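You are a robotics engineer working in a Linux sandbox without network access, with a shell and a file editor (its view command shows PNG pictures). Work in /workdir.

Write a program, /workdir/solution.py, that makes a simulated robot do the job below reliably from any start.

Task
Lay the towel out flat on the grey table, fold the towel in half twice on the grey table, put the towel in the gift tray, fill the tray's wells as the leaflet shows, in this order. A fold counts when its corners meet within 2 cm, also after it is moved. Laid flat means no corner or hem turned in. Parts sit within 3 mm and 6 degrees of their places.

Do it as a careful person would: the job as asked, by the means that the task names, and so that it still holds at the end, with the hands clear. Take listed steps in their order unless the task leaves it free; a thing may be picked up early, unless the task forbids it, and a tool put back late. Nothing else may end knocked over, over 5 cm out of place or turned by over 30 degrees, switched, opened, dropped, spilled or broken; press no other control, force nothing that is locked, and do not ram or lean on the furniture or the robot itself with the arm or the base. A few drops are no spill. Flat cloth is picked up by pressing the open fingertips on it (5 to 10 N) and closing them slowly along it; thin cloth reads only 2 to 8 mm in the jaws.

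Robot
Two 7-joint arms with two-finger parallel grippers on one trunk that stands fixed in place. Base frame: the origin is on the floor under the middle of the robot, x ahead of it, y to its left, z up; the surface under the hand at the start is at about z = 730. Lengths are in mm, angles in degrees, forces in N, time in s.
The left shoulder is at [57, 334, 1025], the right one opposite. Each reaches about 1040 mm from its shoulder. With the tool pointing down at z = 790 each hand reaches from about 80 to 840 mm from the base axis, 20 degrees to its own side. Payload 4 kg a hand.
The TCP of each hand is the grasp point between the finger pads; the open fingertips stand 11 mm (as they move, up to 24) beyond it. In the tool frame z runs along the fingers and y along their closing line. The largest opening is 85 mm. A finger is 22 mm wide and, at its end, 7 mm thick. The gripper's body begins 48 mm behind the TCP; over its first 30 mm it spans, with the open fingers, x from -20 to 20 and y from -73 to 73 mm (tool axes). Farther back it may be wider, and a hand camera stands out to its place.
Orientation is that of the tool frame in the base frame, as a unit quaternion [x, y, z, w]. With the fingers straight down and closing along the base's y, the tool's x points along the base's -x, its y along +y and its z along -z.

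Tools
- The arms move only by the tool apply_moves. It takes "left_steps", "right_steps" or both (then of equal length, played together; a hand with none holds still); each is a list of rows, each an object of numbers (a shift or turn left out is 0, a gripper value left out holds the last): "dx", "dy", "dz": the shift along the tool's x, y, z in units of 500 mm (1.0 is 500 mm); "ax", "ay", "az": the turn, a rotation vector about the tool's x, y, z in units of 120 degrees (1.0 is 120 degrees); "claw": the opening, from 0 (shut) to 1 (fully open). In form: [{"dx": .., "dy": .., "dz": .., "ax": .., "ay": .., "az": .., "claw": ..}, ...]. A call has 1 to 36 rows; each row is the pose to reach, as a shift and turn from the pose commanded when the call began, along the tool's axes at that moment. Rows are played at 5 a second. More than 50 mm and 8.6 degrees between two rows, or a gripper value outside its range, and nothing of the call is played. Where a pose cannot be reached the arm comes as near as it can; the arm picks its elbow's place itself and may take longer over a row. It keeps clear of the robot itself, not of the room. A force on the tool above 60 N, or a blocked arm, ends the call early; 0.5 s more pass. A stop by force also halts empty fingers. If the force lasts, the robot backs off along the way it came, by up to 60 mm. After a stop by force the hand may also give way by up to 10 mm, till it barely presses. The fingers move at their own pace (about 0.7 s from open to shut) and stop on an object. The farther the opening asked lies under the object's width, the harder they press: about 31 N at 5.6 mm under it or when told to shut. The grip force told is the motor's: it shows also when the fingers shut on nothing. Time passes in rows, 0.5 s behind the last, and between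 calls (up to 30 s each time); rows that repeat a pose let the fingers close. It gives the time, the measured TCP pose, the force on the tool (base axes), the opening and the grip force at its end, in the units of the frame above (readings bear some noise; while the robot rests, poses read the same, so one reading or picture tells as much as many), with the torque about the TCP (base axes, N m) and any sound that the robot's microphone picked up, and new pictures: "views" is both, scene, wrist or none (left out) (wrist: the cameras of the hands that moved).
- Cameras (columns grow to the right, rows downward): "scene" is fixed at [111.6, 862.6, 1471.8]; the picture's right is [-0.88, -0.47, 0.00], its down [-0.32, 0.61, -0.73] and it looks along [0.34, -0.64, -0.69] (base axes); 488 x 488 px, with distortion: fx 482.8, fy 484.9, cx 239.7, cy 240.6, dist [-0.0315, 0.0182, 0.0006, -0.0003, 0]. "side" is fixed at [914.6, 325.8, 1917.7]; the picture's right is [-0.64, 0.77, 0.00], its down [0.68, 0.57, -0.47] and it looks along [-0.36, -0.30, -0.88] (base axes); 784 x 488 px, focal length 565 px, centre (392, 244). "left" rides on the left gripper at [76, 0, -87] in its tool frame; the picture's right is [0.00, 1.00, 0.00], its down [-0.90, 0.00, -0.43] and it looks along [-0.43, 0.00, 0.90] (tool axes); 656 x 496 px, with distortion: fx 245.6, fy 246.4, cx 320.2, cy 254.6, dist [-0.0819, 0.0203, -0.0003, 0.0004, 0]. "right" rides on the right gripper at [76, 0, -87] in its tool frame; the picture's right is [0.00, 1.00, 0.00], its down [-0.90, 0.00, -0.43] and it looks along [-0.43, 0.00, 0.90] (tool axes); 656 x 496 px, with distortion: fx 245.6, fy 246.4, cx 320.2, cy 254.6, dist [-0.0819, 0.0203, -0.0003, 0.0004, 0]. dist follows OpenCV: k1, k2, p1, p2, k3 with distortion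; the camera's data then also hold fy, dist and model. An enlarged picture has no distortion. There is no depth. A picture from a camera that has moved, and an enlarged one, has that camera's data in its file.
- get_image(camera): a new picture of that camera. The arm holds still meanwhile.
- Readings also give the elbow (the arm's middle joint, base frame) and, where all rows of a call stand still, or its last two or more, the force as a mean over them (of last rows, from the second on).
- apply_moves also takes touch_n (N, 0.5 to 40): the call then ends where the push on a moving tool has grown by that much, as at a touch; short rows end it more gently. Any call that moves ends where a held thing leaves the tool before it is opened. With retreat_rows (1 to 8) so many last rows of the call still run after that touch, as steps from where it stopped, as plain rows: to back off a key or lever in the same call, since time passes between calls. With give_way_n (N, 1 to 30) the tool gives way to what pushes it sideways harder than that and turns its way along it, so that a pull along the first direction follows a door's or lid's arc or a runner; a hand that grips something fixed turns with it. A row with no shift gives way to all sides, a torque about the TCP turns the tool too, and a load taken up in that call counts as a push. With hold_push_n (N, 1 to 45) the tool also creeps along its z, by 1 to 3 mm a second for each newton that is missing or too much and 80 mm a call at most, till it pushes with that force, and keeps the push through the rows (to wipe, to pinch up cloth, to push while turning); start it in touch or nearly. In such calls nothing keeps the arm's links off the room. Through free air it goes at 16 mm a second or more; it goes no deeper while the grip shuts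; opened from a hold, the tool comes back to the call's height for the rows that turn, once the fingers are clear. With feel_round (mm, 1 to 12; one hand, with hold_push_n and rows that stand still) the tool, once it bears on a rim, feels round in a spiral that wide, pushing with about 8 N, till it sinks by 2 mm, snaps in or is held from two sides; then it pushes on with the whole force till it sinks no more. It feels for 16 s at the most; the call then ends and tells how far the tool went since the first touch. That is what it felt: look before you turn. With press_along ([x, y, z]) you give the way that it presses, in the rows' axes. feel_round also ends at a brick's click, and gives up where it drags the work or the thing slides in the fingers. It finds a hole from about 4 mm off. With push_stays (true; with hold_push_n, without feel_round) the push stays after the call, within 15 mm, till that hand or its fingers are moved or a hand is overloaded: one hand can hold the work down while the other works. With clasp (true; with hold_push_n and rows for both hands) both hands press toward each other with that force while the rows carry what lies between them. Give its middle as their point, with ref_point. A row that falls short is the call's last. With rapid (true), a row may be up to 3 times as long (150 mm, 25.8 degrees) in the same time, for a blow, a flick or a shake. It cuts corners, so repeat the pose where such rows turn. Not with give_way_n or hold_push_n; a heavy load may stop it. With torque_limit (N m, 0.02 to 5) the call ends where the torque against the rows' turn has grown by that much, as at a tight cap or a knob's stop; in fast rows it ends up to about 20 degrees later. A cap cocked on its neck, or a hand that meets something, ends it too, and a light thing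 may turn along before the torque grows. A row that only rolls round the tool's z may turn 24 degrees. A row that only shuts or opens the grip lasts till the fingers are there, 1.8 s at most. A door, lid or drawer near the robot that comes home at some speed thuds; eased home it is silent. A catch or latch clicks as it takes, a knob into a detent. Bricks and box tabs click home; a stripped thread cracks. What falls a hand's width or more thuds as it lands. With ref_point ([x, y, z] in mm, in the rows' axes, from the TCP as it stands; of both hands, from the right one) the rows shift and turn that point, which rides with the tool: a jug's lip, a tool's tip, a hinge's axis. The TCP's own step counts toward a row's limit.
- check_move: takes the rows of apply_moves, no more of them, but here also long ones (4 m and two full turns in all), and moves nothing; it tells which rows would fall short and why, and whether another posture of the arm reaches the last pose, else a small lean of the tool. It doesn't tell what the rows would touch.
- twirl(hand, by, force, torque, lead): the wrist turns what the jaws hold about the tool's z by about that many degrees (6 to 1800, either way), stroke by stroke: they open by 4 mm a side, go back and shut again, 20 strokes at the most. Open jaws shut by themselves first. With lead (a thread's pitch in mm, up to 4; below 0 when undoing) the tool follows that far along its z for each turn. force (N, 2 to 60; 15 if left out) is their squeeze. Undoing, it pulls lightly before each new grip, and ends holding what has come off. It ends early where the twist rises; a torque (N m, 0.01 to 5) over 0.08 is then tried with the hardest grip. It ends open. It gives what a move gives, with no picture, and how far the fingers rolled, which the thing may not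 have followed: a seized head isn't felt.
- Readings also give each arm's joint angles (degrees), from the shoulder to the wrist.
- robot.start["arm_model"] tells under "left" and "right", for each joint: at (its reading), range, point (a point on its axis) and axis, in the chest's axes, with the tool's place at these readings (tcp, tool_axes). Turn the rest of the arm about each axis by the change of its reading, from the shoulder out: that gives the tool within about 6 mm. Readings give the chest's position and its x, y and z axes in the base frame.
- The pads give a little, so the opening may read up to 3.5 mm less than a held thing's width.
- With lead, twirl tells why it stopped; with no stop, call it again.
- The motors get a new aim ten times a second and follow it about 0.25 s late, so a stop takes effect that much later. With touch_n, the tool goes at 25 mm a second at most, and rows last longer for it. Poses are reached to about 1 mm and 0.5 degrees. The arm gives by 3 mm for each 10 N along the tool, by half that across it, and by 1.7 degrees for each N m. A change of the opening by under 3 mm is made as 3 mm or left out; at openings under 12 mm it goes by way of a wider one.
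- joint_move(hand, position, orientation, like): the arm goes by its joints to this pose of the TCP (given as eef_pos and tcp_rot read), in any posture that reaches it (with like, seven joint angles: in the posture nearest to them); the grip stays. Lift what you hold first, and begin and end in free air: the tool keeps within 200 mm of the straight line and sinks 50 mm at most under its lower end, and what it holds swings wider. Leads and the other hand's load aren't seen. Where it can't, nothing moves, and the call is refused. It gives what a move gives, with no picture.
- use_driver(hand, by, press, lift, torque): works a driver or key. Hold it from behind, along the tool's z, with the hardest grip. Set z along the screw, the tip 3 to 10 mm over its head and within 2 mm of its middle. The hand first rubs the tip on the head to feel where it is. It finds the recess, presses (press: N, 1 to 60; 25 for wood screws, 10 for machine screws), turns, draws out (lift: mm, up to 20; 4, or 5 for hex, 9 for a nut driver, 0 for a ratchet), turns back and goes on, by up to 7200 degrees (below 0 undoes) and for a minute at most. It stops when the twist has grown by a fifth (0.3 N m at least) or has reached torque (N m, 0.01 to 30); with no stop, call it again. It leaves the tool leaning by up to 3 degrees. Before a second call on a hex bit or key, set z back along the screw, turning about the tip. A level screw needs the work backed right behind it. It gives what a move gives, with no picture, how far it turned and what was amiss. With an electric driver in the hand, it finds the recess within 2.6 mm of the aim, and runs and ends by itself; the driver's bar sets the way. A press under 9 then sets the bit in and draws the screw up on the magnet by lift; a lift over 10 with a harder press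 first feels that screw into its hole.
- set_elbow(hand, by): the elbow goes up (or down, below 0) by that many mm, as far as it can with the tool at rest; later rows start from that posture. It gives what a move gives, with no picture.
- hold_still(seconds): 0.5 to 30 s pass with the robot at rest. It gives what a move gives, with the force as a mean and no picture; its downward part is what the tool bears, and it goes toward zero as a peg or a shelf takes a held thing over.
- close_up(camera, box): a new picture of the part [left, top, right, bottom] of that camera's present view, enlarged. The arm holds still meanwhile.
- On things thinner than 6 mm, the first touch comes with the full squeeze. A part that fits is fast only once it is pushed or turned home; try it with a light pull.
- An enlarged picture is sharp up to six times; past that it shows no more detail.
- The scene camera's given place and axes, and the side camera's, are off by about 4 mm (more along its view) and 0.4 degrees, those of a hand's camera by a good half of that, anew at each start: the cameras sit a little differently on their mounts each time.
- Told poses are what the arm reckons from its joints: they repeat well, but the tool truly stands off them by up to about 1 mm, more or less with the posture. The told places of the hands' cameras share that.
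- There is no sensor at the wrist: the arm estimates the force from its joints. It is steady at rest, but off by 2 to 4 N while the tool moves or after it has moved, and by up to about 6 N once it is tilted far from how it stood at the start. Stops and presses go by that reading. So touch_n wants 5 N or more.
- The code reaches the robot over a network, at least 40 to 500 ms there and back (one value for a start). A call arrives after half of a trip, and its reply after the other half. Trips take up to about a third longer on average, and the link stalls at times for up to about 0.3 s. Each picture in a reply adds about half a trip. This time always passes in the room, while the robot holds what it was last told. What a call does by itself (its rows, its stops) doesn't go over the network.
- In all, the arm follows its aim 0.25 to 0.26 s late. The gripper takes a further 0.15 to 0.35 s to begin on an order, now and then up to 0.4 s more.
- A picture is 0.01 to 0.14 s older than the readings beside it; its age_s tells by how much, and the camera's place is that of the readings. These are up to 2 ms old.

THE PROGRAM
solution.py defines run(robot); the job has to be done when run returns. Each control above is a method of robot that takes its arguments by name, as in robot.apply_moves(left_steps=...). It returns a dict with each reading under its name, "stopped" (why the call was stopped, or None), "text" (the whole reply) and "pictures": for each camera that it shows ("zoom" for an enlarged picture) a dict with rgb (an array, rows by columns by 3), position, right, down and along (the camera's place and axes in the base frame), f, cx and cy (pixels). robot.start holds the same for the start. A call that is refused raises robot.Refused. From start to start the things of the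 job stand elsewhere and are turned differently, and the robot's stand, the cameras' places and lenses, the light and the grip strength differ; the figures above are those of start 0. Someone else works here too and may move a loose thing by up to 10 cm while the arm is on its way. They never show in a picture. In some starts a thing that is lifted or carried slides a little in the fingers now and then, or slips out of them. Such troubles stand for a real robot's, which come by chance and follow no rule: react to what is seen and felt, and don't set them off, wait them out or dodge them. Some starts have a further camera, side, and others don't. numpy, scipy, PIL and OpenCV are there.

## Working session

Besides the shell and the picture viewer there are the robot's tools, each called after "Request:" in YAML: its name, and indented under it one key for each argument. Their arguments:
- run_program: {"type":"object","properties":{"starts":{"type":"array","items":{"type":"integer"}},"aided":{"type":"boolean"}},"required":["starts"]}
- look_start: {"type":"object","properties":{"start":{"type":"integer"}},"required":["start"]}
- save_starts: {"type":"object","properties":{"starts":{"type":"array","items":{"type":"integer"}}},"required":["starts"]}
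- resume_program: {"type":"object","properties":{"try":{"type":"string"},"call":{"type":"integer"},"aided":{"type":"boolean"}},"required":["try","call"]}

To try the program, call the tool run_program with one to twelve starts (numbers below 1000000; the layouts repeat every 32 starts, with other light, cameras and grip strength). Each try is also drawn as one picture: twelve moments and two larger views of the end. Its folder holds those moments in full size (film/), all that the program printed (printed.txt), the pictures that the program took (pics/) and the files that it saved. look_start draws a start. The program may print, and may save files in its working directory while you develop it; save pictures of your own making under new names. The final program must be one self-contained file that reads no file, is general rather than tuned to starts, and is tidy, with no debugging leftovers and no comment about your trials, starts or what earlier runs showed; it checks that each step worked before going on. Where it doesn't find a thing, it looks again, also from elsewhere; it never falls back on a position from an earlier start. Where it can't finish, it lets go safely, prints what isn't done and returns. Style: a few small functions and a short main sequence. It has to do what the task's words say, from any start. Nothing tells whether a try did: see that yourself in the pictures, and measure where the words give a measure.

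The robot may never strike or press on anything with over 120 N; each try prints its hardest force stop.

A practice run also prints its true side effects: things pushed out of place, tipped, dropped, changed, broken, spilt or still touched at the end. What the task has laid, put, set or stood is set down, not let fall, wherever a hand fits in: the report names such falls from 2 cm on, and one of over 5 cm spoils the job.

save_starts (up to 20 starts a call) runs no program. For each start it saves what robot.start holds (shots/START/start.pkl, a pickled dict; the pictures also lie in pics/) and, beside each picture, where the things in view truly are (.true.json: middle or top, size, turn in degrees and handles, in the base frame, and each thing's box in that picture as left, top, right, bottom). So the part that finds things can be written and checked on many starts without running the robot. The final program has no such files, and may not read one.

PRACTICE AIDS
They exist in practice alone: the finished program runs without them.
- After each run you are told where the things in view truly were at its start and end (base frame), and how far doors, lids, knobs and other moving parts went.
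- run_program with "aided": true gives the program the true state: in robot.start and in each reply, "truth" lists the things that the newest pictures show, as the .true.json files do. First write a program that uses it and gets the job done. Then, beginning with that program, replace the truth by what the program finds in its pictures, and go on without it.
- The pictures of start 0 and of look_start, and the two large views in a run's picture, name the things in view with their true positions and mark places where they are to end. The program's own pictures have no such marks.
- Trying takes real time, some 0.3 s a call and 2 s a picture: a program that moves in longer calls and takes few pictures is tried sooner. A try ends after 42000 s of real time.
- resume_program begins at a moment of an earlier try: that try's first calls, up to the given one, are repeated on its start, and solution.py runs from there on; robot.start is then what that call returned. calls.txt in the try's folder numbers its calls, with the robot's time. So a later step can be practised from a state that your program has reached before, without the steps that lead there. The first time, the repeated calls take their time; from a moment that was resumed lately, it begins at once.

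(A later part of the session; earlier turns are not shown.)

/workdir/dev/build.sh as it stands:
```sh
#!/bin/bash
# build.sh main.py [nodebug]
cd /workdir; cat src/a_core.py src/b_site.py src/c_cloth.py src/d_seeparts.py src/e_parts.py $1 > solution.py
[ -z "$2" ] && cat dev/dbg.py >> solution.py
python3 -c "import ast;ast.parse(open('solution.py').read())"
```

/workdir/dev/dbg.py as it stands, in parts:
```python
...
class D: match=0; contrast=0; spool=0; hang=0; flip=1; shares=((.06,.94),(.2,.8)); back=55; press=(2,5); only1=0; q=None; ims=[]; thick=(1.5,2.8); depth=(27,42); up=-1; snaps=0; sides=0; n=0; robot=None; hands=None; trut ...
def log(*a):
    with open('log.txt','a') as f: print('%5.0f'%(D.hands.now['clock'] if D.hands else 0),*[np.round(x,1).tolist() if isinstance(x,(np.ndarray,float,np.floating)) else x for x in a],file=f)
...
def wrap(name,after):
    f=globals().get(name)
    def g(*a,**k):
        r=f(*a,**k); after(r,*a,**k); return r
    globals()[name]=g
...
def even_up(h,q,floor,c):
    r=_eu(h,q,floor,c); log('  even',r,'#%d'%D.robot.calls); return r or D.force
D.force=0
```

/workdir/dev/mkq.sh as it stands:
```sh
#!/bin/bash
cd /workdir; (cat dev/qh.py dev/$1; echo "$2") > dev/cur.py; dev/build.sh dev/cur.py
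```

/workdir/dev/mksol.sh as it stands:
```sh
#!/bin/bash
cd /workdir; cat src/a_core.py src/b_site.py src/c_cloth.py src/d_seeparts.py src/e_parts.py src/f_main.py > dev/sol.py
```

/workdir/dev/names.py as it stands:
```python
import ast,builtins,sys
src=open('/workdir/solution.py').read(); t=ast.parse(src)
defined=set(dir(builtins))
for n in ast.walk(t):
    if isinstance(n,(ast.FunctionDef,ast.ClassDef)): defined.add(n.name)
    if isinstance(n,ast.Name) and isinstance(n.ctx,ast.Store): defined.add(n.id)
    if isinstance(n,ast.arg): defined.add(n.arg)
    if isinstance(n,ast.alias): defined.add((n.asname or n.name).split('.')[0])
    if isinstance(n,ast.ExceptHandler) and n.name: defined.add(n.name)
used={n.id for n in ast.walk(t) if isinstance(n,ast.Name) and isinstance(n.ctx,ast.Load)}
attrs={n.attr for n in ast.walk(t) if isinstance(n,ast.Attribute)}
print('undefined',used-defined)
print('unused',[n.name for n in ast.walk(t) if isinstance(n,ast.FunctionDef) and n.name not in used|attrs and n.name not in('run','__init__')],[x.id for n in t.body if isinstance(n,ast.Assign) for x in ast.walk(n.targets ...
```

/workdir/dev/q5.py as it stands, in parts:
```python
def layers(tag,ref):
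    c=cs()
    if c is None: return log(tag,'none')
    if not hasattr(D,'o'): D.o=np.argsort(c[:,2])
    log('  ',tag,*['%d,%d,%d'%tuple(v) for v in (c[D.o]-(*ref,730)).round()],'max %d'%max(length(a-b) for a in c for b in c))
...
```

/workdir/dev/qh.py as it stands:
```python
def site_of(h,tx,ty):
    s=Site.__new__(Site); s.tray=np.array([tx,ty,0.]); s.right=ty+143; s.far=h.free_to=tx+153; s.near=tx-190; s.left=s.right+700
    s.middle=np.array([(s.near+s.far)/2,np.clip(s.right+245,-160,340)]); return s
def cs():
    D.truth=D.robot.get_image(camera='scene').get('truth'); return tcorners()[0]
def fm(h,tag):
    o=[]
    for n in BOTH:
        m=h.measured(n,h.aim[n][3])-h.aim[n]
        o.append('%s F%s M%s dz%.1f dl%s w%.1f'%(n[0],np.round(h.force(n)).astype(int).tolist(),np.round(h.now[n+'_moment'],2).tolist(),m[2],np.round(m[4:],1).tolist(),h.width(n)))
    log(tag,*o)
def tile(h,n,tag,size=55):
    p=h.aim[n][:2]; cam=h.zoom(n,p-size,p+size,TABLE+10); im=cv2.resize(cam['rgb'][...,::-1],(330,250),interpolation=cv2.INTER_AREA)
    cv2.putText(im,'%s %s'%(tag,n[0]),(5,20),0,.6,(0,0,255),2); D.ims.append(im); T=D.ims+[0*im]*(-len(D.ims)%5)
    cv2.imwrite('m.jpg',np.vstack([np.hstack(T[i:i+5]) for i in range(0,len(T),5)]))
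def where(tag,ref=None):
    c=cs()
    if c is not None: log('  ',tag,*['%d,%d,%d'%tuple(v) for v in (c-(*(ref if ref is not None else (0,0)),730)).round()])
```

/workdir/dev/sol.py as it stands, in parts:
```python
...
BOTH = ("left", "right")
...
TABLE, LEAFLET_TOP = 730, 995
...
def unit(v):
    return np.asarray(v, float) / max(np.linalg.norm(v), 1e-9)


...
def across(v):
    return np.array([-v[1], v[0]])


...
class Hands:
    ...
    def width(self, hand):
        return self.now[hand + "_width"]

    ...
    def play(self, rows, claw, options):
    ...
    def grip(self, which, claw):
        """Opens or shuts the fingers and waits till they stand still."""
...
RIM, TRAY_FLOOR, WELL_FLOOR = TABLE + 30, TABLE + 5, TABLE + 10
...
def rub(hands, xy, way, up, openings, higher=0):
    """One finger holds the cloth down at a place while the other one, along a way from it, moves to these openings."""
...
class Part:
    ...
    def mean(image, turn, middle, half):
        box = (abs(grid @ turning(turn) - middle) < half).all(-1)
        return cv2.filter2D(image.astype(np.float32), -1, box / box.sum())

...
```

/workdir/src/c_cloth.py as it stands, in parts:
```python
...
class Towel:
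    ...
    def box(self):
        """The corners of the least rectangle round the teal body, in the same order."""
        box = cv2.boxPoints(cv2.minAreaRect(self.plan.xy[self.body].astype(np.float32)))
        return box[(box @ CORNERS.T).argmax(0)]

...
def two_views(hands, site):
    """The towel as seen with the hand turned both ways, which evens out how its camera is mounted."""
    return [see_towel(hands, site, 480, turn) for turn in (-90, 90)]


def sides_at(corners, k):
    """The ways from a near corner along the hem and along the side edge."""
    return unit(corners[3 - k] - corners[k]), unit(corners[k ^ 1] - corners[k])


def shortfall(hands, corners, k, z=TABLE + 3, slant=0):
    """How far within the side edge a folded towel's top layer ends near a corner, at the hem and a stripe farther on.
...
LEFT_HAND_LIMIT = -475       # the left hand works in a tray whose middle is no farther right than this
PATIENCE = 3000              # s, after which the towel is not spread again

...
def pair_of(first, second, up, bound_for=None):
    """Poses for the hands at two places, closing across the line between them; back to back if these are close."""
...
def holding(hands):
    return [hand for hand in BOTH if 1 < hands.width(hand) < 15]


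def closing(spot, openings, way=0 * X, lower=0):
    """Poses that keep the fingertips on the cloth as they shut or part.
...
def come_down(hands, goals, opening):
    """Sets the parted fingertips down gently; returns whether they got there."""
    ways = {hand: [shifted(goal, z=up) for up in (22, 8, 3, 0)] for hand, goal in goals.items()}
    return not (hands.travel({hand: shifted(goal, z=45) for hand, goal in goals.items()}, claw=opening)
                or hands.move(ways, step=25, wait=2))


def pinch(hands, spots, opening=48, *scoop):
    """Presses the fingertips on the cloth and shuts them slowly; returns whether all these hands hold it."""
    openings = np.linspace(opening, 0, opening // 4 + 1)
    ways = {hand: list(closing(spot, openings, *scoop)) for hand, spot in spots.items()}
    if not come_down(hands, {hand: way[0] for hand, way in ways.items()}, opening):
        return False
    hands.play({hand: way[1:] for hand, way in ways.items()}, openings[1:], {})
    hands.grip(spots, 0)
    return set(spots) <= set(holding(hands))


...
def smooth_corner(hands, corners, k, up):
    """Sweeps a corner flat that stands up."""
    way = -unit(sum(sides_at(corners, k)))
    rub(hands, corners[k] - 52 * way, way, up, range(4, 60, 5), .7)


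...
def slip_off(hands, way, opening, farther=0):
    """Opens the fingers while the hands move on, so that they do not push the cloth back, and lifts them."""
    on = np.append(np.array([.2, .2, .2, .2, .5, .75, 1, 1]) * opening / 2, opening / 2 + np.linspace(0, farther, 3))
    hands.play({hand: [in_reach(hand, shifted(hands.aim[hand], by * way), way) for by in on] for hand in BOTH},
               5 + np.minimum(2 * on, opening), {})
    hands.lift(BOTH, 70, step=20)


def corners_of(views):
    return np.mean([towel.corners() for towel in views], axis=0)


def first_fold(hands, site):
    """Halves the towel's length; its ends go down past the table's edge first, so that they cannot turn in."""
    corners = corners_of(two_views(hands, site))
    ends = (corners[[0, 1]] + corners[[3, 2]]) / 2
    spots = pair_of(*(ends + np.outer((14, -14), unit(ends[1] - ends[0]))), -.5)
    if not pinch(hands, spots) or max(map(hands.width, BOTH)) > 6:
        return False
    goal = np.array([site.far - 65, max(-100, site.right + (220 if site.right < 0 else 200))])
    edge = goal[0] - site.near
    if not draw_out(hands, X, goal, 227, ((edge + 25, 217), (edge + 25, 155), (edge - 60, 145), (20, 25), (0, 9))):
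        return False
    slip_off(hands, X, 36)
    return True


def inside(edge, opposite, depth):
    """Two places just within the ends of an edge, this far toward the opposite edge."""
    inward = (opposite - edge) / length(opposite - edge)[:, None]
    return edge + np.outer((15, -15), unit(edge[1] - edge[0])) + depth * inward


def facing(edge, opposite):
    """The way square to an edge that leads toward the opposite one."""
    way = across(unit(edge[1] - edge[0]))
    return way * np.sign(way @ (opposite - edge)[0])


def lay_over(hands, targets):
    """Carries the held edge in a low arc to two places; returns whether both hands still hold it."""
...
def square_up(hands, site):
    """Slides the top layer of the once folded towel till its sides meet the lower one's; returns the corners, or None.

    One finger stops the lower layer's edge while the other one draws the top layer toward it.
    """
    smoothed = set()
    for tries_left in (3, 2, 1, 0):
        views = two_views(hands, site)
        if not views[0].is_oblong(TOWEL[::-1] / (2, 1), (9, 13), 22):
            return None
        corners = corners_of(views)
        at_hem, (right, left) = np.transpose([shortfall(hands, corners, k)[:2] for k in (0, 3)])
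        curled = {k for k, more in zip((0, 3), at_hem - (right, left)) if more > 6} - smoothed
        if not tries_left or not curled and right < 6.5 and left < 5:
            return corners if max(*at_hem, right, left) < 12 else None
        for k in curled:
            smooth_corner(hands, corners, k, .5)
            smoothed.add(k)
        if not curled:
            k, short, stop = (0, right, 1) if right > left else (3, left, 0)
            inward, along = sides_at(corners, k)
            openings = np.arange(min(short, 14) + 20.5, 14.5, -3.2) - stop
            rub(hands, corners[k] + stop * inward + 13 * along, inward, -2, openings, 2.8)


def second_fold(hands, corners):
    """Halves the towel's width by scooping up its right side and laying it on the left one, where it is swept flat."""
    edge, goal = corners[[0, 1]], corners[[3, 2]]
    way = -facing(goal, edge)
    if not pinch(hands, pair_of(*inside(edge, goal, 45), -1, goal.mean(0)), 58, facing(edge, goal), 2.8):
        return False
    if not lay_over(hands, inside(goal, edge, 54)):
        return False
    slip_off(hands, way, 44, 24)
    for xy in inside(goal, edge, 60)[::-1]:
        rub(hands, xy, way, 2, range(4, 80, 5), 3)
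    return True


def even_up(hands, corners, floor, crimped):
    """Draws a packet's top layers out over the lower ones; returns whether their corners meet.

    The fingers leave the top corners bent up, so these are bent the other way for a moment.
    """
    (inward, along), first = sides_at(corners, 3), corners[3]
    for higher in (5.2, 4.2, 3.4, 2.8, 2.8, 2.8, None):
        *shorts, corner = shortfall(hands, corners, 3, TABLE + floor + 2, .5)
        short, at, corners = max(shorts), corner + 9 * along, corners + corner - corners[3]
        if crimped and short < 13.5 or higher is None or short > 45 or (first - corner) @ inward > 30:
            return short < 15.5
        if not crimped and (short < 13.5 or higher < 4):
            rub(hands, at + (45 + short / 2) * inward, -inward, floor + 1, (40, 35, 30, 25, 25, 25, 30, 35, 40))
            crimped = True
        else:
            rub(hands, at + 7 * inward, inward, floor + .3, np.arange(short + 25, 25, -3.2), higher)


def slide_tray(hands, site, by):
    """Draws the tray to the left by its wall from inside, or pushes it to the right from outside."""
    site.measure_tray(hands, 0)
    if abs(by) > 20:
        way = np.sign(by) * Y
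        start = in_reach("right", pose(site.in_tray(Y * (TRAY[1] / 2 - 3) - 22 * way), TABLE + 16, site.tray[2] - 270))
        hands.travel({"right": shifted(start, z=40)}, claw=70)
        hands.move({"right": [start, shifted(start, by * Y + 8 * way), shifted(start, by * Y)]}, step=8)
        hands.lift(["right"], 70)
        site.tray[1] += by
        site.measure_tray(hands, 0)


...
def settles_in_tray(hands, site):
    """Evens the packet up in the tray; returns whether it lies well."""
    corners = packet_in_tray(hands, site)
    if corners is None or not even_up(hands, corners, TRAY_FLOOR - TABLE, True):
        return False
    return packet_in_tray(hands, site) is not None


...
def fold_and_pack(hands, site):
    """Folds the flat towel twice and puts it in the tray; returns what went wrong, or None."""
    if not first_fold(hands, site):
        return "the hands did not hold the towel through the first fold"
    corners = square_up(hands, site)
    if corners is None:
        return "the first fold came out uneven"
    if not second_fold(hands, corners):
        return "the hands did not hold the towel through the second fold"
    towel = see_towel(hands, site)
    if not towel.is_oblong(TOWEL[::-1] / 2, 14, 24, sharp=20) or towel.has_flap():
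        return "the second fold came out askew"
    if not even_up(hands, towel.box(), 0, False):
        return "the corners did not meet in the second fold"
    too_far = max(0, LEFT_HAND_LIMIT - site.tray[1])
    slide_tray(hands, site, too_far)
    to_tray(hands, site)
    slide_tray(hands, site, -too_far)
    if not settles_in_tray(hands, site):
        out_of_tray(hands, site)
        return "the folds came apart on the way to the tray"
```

View /workdir/dev/m.jpg

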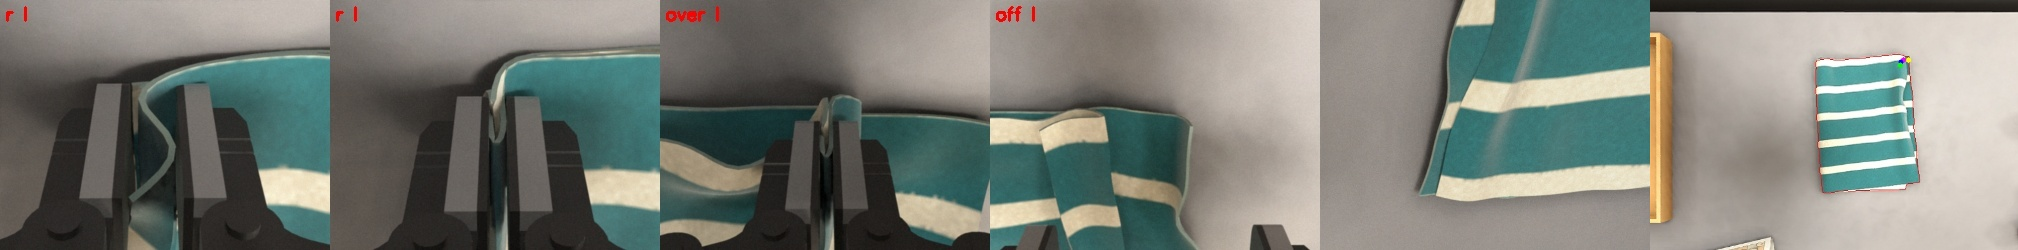

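View /workdir/dev/ev_217.jpg

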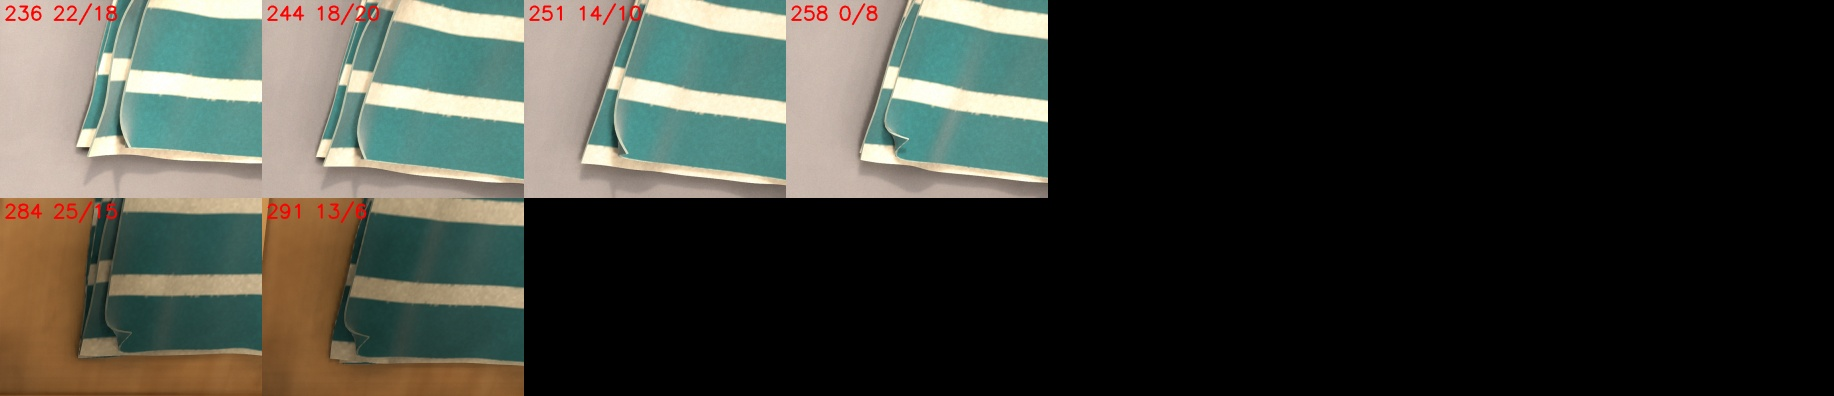

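```bash
cd /workdir; cat >> dev/q5.py <<'E'
def crimp(d,ops,up=1,hi=0):
    def f(h,at,inward,along,short,ref): rub(h,at+(short+d)*inward,-inward,up,ops,hi); layers('crimp',ref)
    return f
E
dev/mkq.sh q5.py "SITE=(475,-375); JOGS=[crimp(40,(15,20,25,30,35,40,40,35,30,25,25,25,30,35,40,45,50,55)),None]"
```

```text
(no output)
```

Request:
resume_program:
  try: "146_start216"
  call: 172
  aided: true

```text
start 216: the program ran to its end; ended at 400 s after 13 calls; force stops 0; side effects: none; picture: runs/158_start216/film.png
truly, at the start (base frame, mm): towel middle [549.0, -28.0, 752.0], its own corners [[571.0, 80.0, 731.0], [506.0, -35.0, 731.0], [442.0, -136.0, 731.0], [601.0, 15.0, 731.0]], 21% lying open; grey table top [615.0, -45.0, 730.0], turned -90.0 degrees; gift tray top [475.0, -349.0, 735.0], turned -90.0 degrees; cedar block middle [427.0, 353.0, 752.0], turned -21.0 degrees; cedar block middle [449.0, 283.0, 752.0], turned -99.0 degrees; soap bar middle [493.0, 399.0, 752.0], turned 71.0 degrees; teal mending spool middle [659.0, 214.0, 753.0], turned -62.0 degrees; yellow mending spool middle [347.0, 159.0, 753.0], turned 47.0 degrees; cream mending spool middle [474.0, 211.0, 753.0], turned -58.0 degrees; gift tray leaflet middle [769.0, -184.0, 863.0], turned -99.0 degrees; gift tray middle [475.0, -375.0, 745.0], turned -90.0 degrees
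truly, at the end (base frame, mm): towel middle [476.0, 64.0, 734.0], its own corners [[376.0, 141.0, 741.0], [378.0, 120.0, 745.0], [381.0, 140.0, 731.0], [380.0, 139.0, 737.0]], 26% lying open; grey table top [615.0, -45.0, 730.0], turned -90.0 degrees; gift tray top [475.0, -349.0, 735.0], turned -90.0 degrees; cedar block middle [427.0, 353.0, 752.0], turned -21.0 degrees; cedar block middle [637.0, 387.0, 752.0], turned -87.0 degrees; soap bar middle [493.0, 399.0, 752.0], turned 71.0 degrees; teal mending spool middle [727.0, 237.0, 753.0], turned -59.0 degrees; yellow mending spool middle [352.0, 387.0, 753.0], turned 89.0 degrees; cream mending spool middle [562.0, 357.0, 753.0], turned -39.0 degrees; gift tray middle [475.0, -375.0, 745.0], turned -90.0 degrees; hand wheel middle [350.0, -660.0, 761.0], turned 90.0 degrees; stretcher middle [530.0, -632.0, 747.0], turned 0.0 degrees; loom beam middle [524.0, -690.0, 743.0], turned -90.0 degrees
```

```bash
cd /workdir; tail -n +2 runs/158*/log.txt | cut -c1-110; grep -n "" runs/146_start217/calls.txt | sed -n '196,226p' | cut -c1-90
```

```text
  384   short s02 3 22/22 true 0,22,16 -1,3,13 2,4,8 2,3,1 max 24
  384    0 2,-3,1 2,-4,8 -2,-3,13 0,-22,16 max 24
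  397    crimp 4,3,1 3,2,7 -1,4,11 1,-17,15 max 24
  400   short s03 3 24/19 true 1,21,15 -1,0,11 2,2,7 3,1,1 max 24
  400 END real 57
196:196 462.5 s apply_moves
197:197 464.7 s apply_moves
198:198 468.0 s apply_moves
199:199 469.7 s apply_moves
200:200 471.0 s apply_moves
201:201 473.2 s apply_moves
202:202 473.6 s close_up
203:203 476.6 s apply_moves
204:204 478.7 s apply_moves
205:205 482.0 s apply_moves
206:206 483.7 s apply_moves
207:207 485.1 s apply_moves
208:208 487.4 s apply_moves
209:209 487.8 s close_up
210:210 491.3 s apply_moves
211:211 493.3 s apply_moves
212:212 497.4 s apply_moves
213:213 498.8 s apply_moves
214:214 501.1 s apply_moves
215:215 501.6 s close_up
216:216 504.3 s apply_moves
217:217 504.7 s get_image
218:218 507.5 s apply_moves
219:219 507.9 s close_up
220:220 510.8 s apply_moves
221:221 511.1 s close_up
222:222 518.2 s apply_moves
223:223 520.3 s apply_moves
224:224 524.6 s apply_moves
225:225 526.4 s apply_moves
226:226 527.5 s apply_moves
```

```bash
cd /workdir; cp -r src dev/src_before_I; python3 - <<'E'
p='src/c_cloth.py'; s=open(p).read()
def rep(a,b):
    global s
    assert s.count(a)==1,(s.count(a),a); s=s.replace(a,b)
rep('''def pinch(hands, spots, opening=48, *scoop):
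    """Presses the fingertips on the cloth and shuts them slowly; returns whether all these hands hold it."""
    openings = np.linspace(opening, 0, opening // 4 + 1)
    ways = {hand: list(closing(spot, openings, *scoop)) for hand, spot in spots.items()}
    if not come_down(hands, {hand: way[0] for hand, way in ways.items()}, opening):
        return False
    hands.play({hand: way[1:] for hand, way in ways.items()}, openings[1:], {})
    hands.grip(spots, 0)
    return set(spots) <= set(holding(hands))
''','''def shut_along(hands, spots, openings, scoop):
    hands.play({hand: list(closing(spot, openings, *scoop))[1:] for hand, spot in spots.items()}, openings[1:], {})
    hands.grip(spots, 0)


def pinch(hands, spots, opening=48, *scoop, thickest=np.inf):
    """Presses the fingertips on the cloth and shuts them slowly; returns whether all these hands hold it.

    Jaws that stay wider apart than the thickest have a layer wedged across them, so they part and shut again.
    """
    if not come_down(hands, {hand: next(closing(spot, [opening], *scoop)) for hand, spot in spots.items()}, opening):
        return False
    shut_along(hands, spots, np.linspace(opening, 0, opening // 4 + 1), scoop)
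    for wide in (28, 36, 44):
        wedged = {hand: spot for hand, spot in spots.items() if hands.width(hand) > thickest}
        if wedged:
            shut_along(hands, wedged, [*range(8, wide, 4), *range(wide, -1, -4)], scoop)
    return set(spots) <= set(holding(hands))
''')
rep('''    """Halves the towel's length; its ends go down past the table's edge first, so that they cannot turn in."""
    corners = corners_of(two_views(hands, site))
    ends = (corners[[0, 1]] + corners[[3, 2]]) / 2
    spots = pair_of(*(ends + np.outer((14, -14), unit(ends[1] - ends[0]))), -.5)
    if not pinch(hands, spots) or max(map(hands.width, BOTH)) > 6:
        return False
''','''    """Halves the towel's length; its ends go down past the table's edge first, so that they cannot turn in.

    The crease is a trace askew, which gives the lower layer the length it needs to go round the second crease.
    """
    corners = corners_of(two_views(hands, site))
    ends = (corners[[0, 1]] + corners[[3, 2]]) / 2
    way = unit(ends[1] - ends[0])
    spots = pair_of(*(ends + np.outer((1, -1), 14 * way - 1.5 * across(way))), -.5)
    if not pinch(hands, spots, thickest=6) or max(map(hands.width, BOTH)) > 6:
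        return False
''')
rep('''        if not tries_left or not curled and right < 6.5 and left < 5:
            return corners if max(*at_hem, right, left) < 12 else None
''','''        if not tries_left or not curled and right < 10.5 and left < 5:
            return corners if max(*at_hem, right, left) < 14 else None
''')
rep('''            k, short, stop = (0, right, 1) if right > left else (3, left, 0)
            inward, along = sides_at(corners, k)
            openings = np.arange(min(short, 14) + 20.5, 14.5, -3.2) - stop
''','''            k, short, stop = (0, right - 4, 4) if right - 5 > left else (3, left, 0)
            inward, along = sides_at(corners, k)
            openings = np.arange(min(short, 14) + 20, 14, -3.2)
''')
rep('''    if not pinch(hands, pair_of(*inside(edge, goal, 45), -1, goal.mean(0)), 58, facing(edge, goal), 2.8):
        return False
    if not lay_over(hands, inside(goal, edge, 54)):
        return False
    slip_off(hands, way, 44, 24)
    for xy in inside(goal, edge, 60)[::-1]:
''','''    spots = pair_of(*inside(edge, goal, 45), -1, goal.mean(0))
    if not pinch(hands, spots, 58, facing(edge, goal), 2.8, thickest=8.8):
        return False
    if not lay_over(hands, inside(goal, edge, 50)):
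        return False
    slip_off(hands, way, 44, 24)
    for xy in np.linspace(*inside(goal, edge, 57)[::-1], 3):
''')
a=s.index('def even_up('); b=s.index('def slide_tray(')
s=s[:a]+'''def crimp(hands, edge, inward, up):
    """Bends the top layer's edge, which the fingers have left curled up, the other way for a moment."""
    rub(hands, edge + 38 * inward, -inward, up, (*range(15, 45, 5), 40, 35, 30, 25, 25, *range(25, 55, 5)))


def even_up(hands, corners, floor, crimped):
    """Draws a packet's top layers out over the lower ones; returns how far the top corner then falls short."""
    (inward, along), first, smoothed = sides_at(corners, 3), corners[3], False
    for higher in (5.2, 4.2, 7.2, 3.4, 2.8, 6.2, None):
        at_hem, farther, corner = shortfall(hands, corners, 3, TABLE + floor + 2, .5)
        short, at, corners = max(at_hem, farther - 8), corner + 9 * along, corners + corner - corners[3]
        curled = at_hem > farther + 6 and not smoothed
        if crimped and short < 13.5 and not curled or higher is None or short > 45 or (first - corner) @ inward > 35:
            return short
        smoothed = curled
        if curled:
            smooth_corner(hands, corners, 3, floor + 1.5)
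        elif not crimped and (short < 13.5 or higher < 4):
            crimp(hands, at + max(short, 9) * inward, inward, floor + 1)
            crimped = True
        else:
            openings = np.arange(short + 25, 25, -3.2) + 15 * (higher > 6)
            rub(hands, at + 7 * inward, inward, floor + .3, openings, higher)


'''+s[b:]
rep('''    if corners is None or not even_up(hands, corners, TRAY_FLOOR - TABLE, True):
        return False
''','''    allowed = 15.5 if hands.now["clock"] < PATIENCE / 2 else 18
    if corners is None or even_up(hands, corners, TRAY_FLOOR - TABLE, True) > allowed:
        return False
''')
rep("    if not even_up(hands, towel.box(), 0, False):\n","    if even_up(hands, towel.box(), 0, False) > 19:\n")
rep("PATIENCE = 3000 ","PATIENCE = 2400 ")
open(p,'w').write(s)
p='dev/dbg.py'; s=open(p).read()
rep("log('  even',r,'#%d'%D.robot.calls); return r or D.force","log('  even',r,'#%d'%D.robot.calls); return r")
s+='''
wrap('crimp',lambda r,*a:log('  crimp'))
wrap('shut_along',lambda r,h,spots,o,sc:o[0]<10 and log('  regrip',max(o),*['%s %.1f'%(n[0],h.width(n)) for n in spots]))
'''
open(p,'w').write(s)
E
python3 dev/names.py; cat dev/mkt.sh; ls -t dev/t*.py | head -3; cat dev/$(cd dev; ls -t t[0-9].py | head -1)
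```

```text
undefined set()
unused ['lay_flat', 'fold_and_pack', 'clear_room', 'fill_wells', 'fm', 'pic2', 'leaflet', '__getattr__'] ['std', 'var']
#!/bin/bash
# towel-only build: mkt.sh attempts passes
cd /workdir; sed "s/, \"filling the wells\": fill_wells//; s/range(8)/range(${1:-3})/" src/f_main.py > dev/cur.py; dev/build.sh dev/cur.py; sed -i "s/for _ in range(40):/for _ in range(${2:-40}):/" solution.py
dev/t9.py
dev/t8.py
dev/t7.py
import json,glob,numpy as np
L={}
for s in range(32):
    T={}
    for f in glob.glob('/workdir/shots/%d/**/*.true.json'%s,recursive=True):
        j=json.load(open(f)); j=j if isinstance(j,list) else j.get('things',j)
        for t in j: T[t['name']]=t
    tr=T.get('gift tray'); lf=T.get('gift tray leaflet')
    L[s]=tr['centre'][:2]
    print(s,np.round(tr['centre'][:2]).astype(int),round(tr['yaw']), (np.round(np.subtract(lf['centre'][:2],tr['centre'][:2])).astype(int),round(lf['yaw'])) if lf else None,end=' | ')
print(lf)
```

```bash
cd /workdir; dev/mkt.sh; sed -i 's/^PATIENCE = 2400 /PATIENCE = 850 /; s/< PATIENCE \/ 2 else/< 1200 else/' solution.py; python3 dev/names.py; awk 'length>120' src/*.py
```

```text
undefined set()
unused ['fill_wells', 'pic2', 'leaflet', '__getattr__'] []
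```

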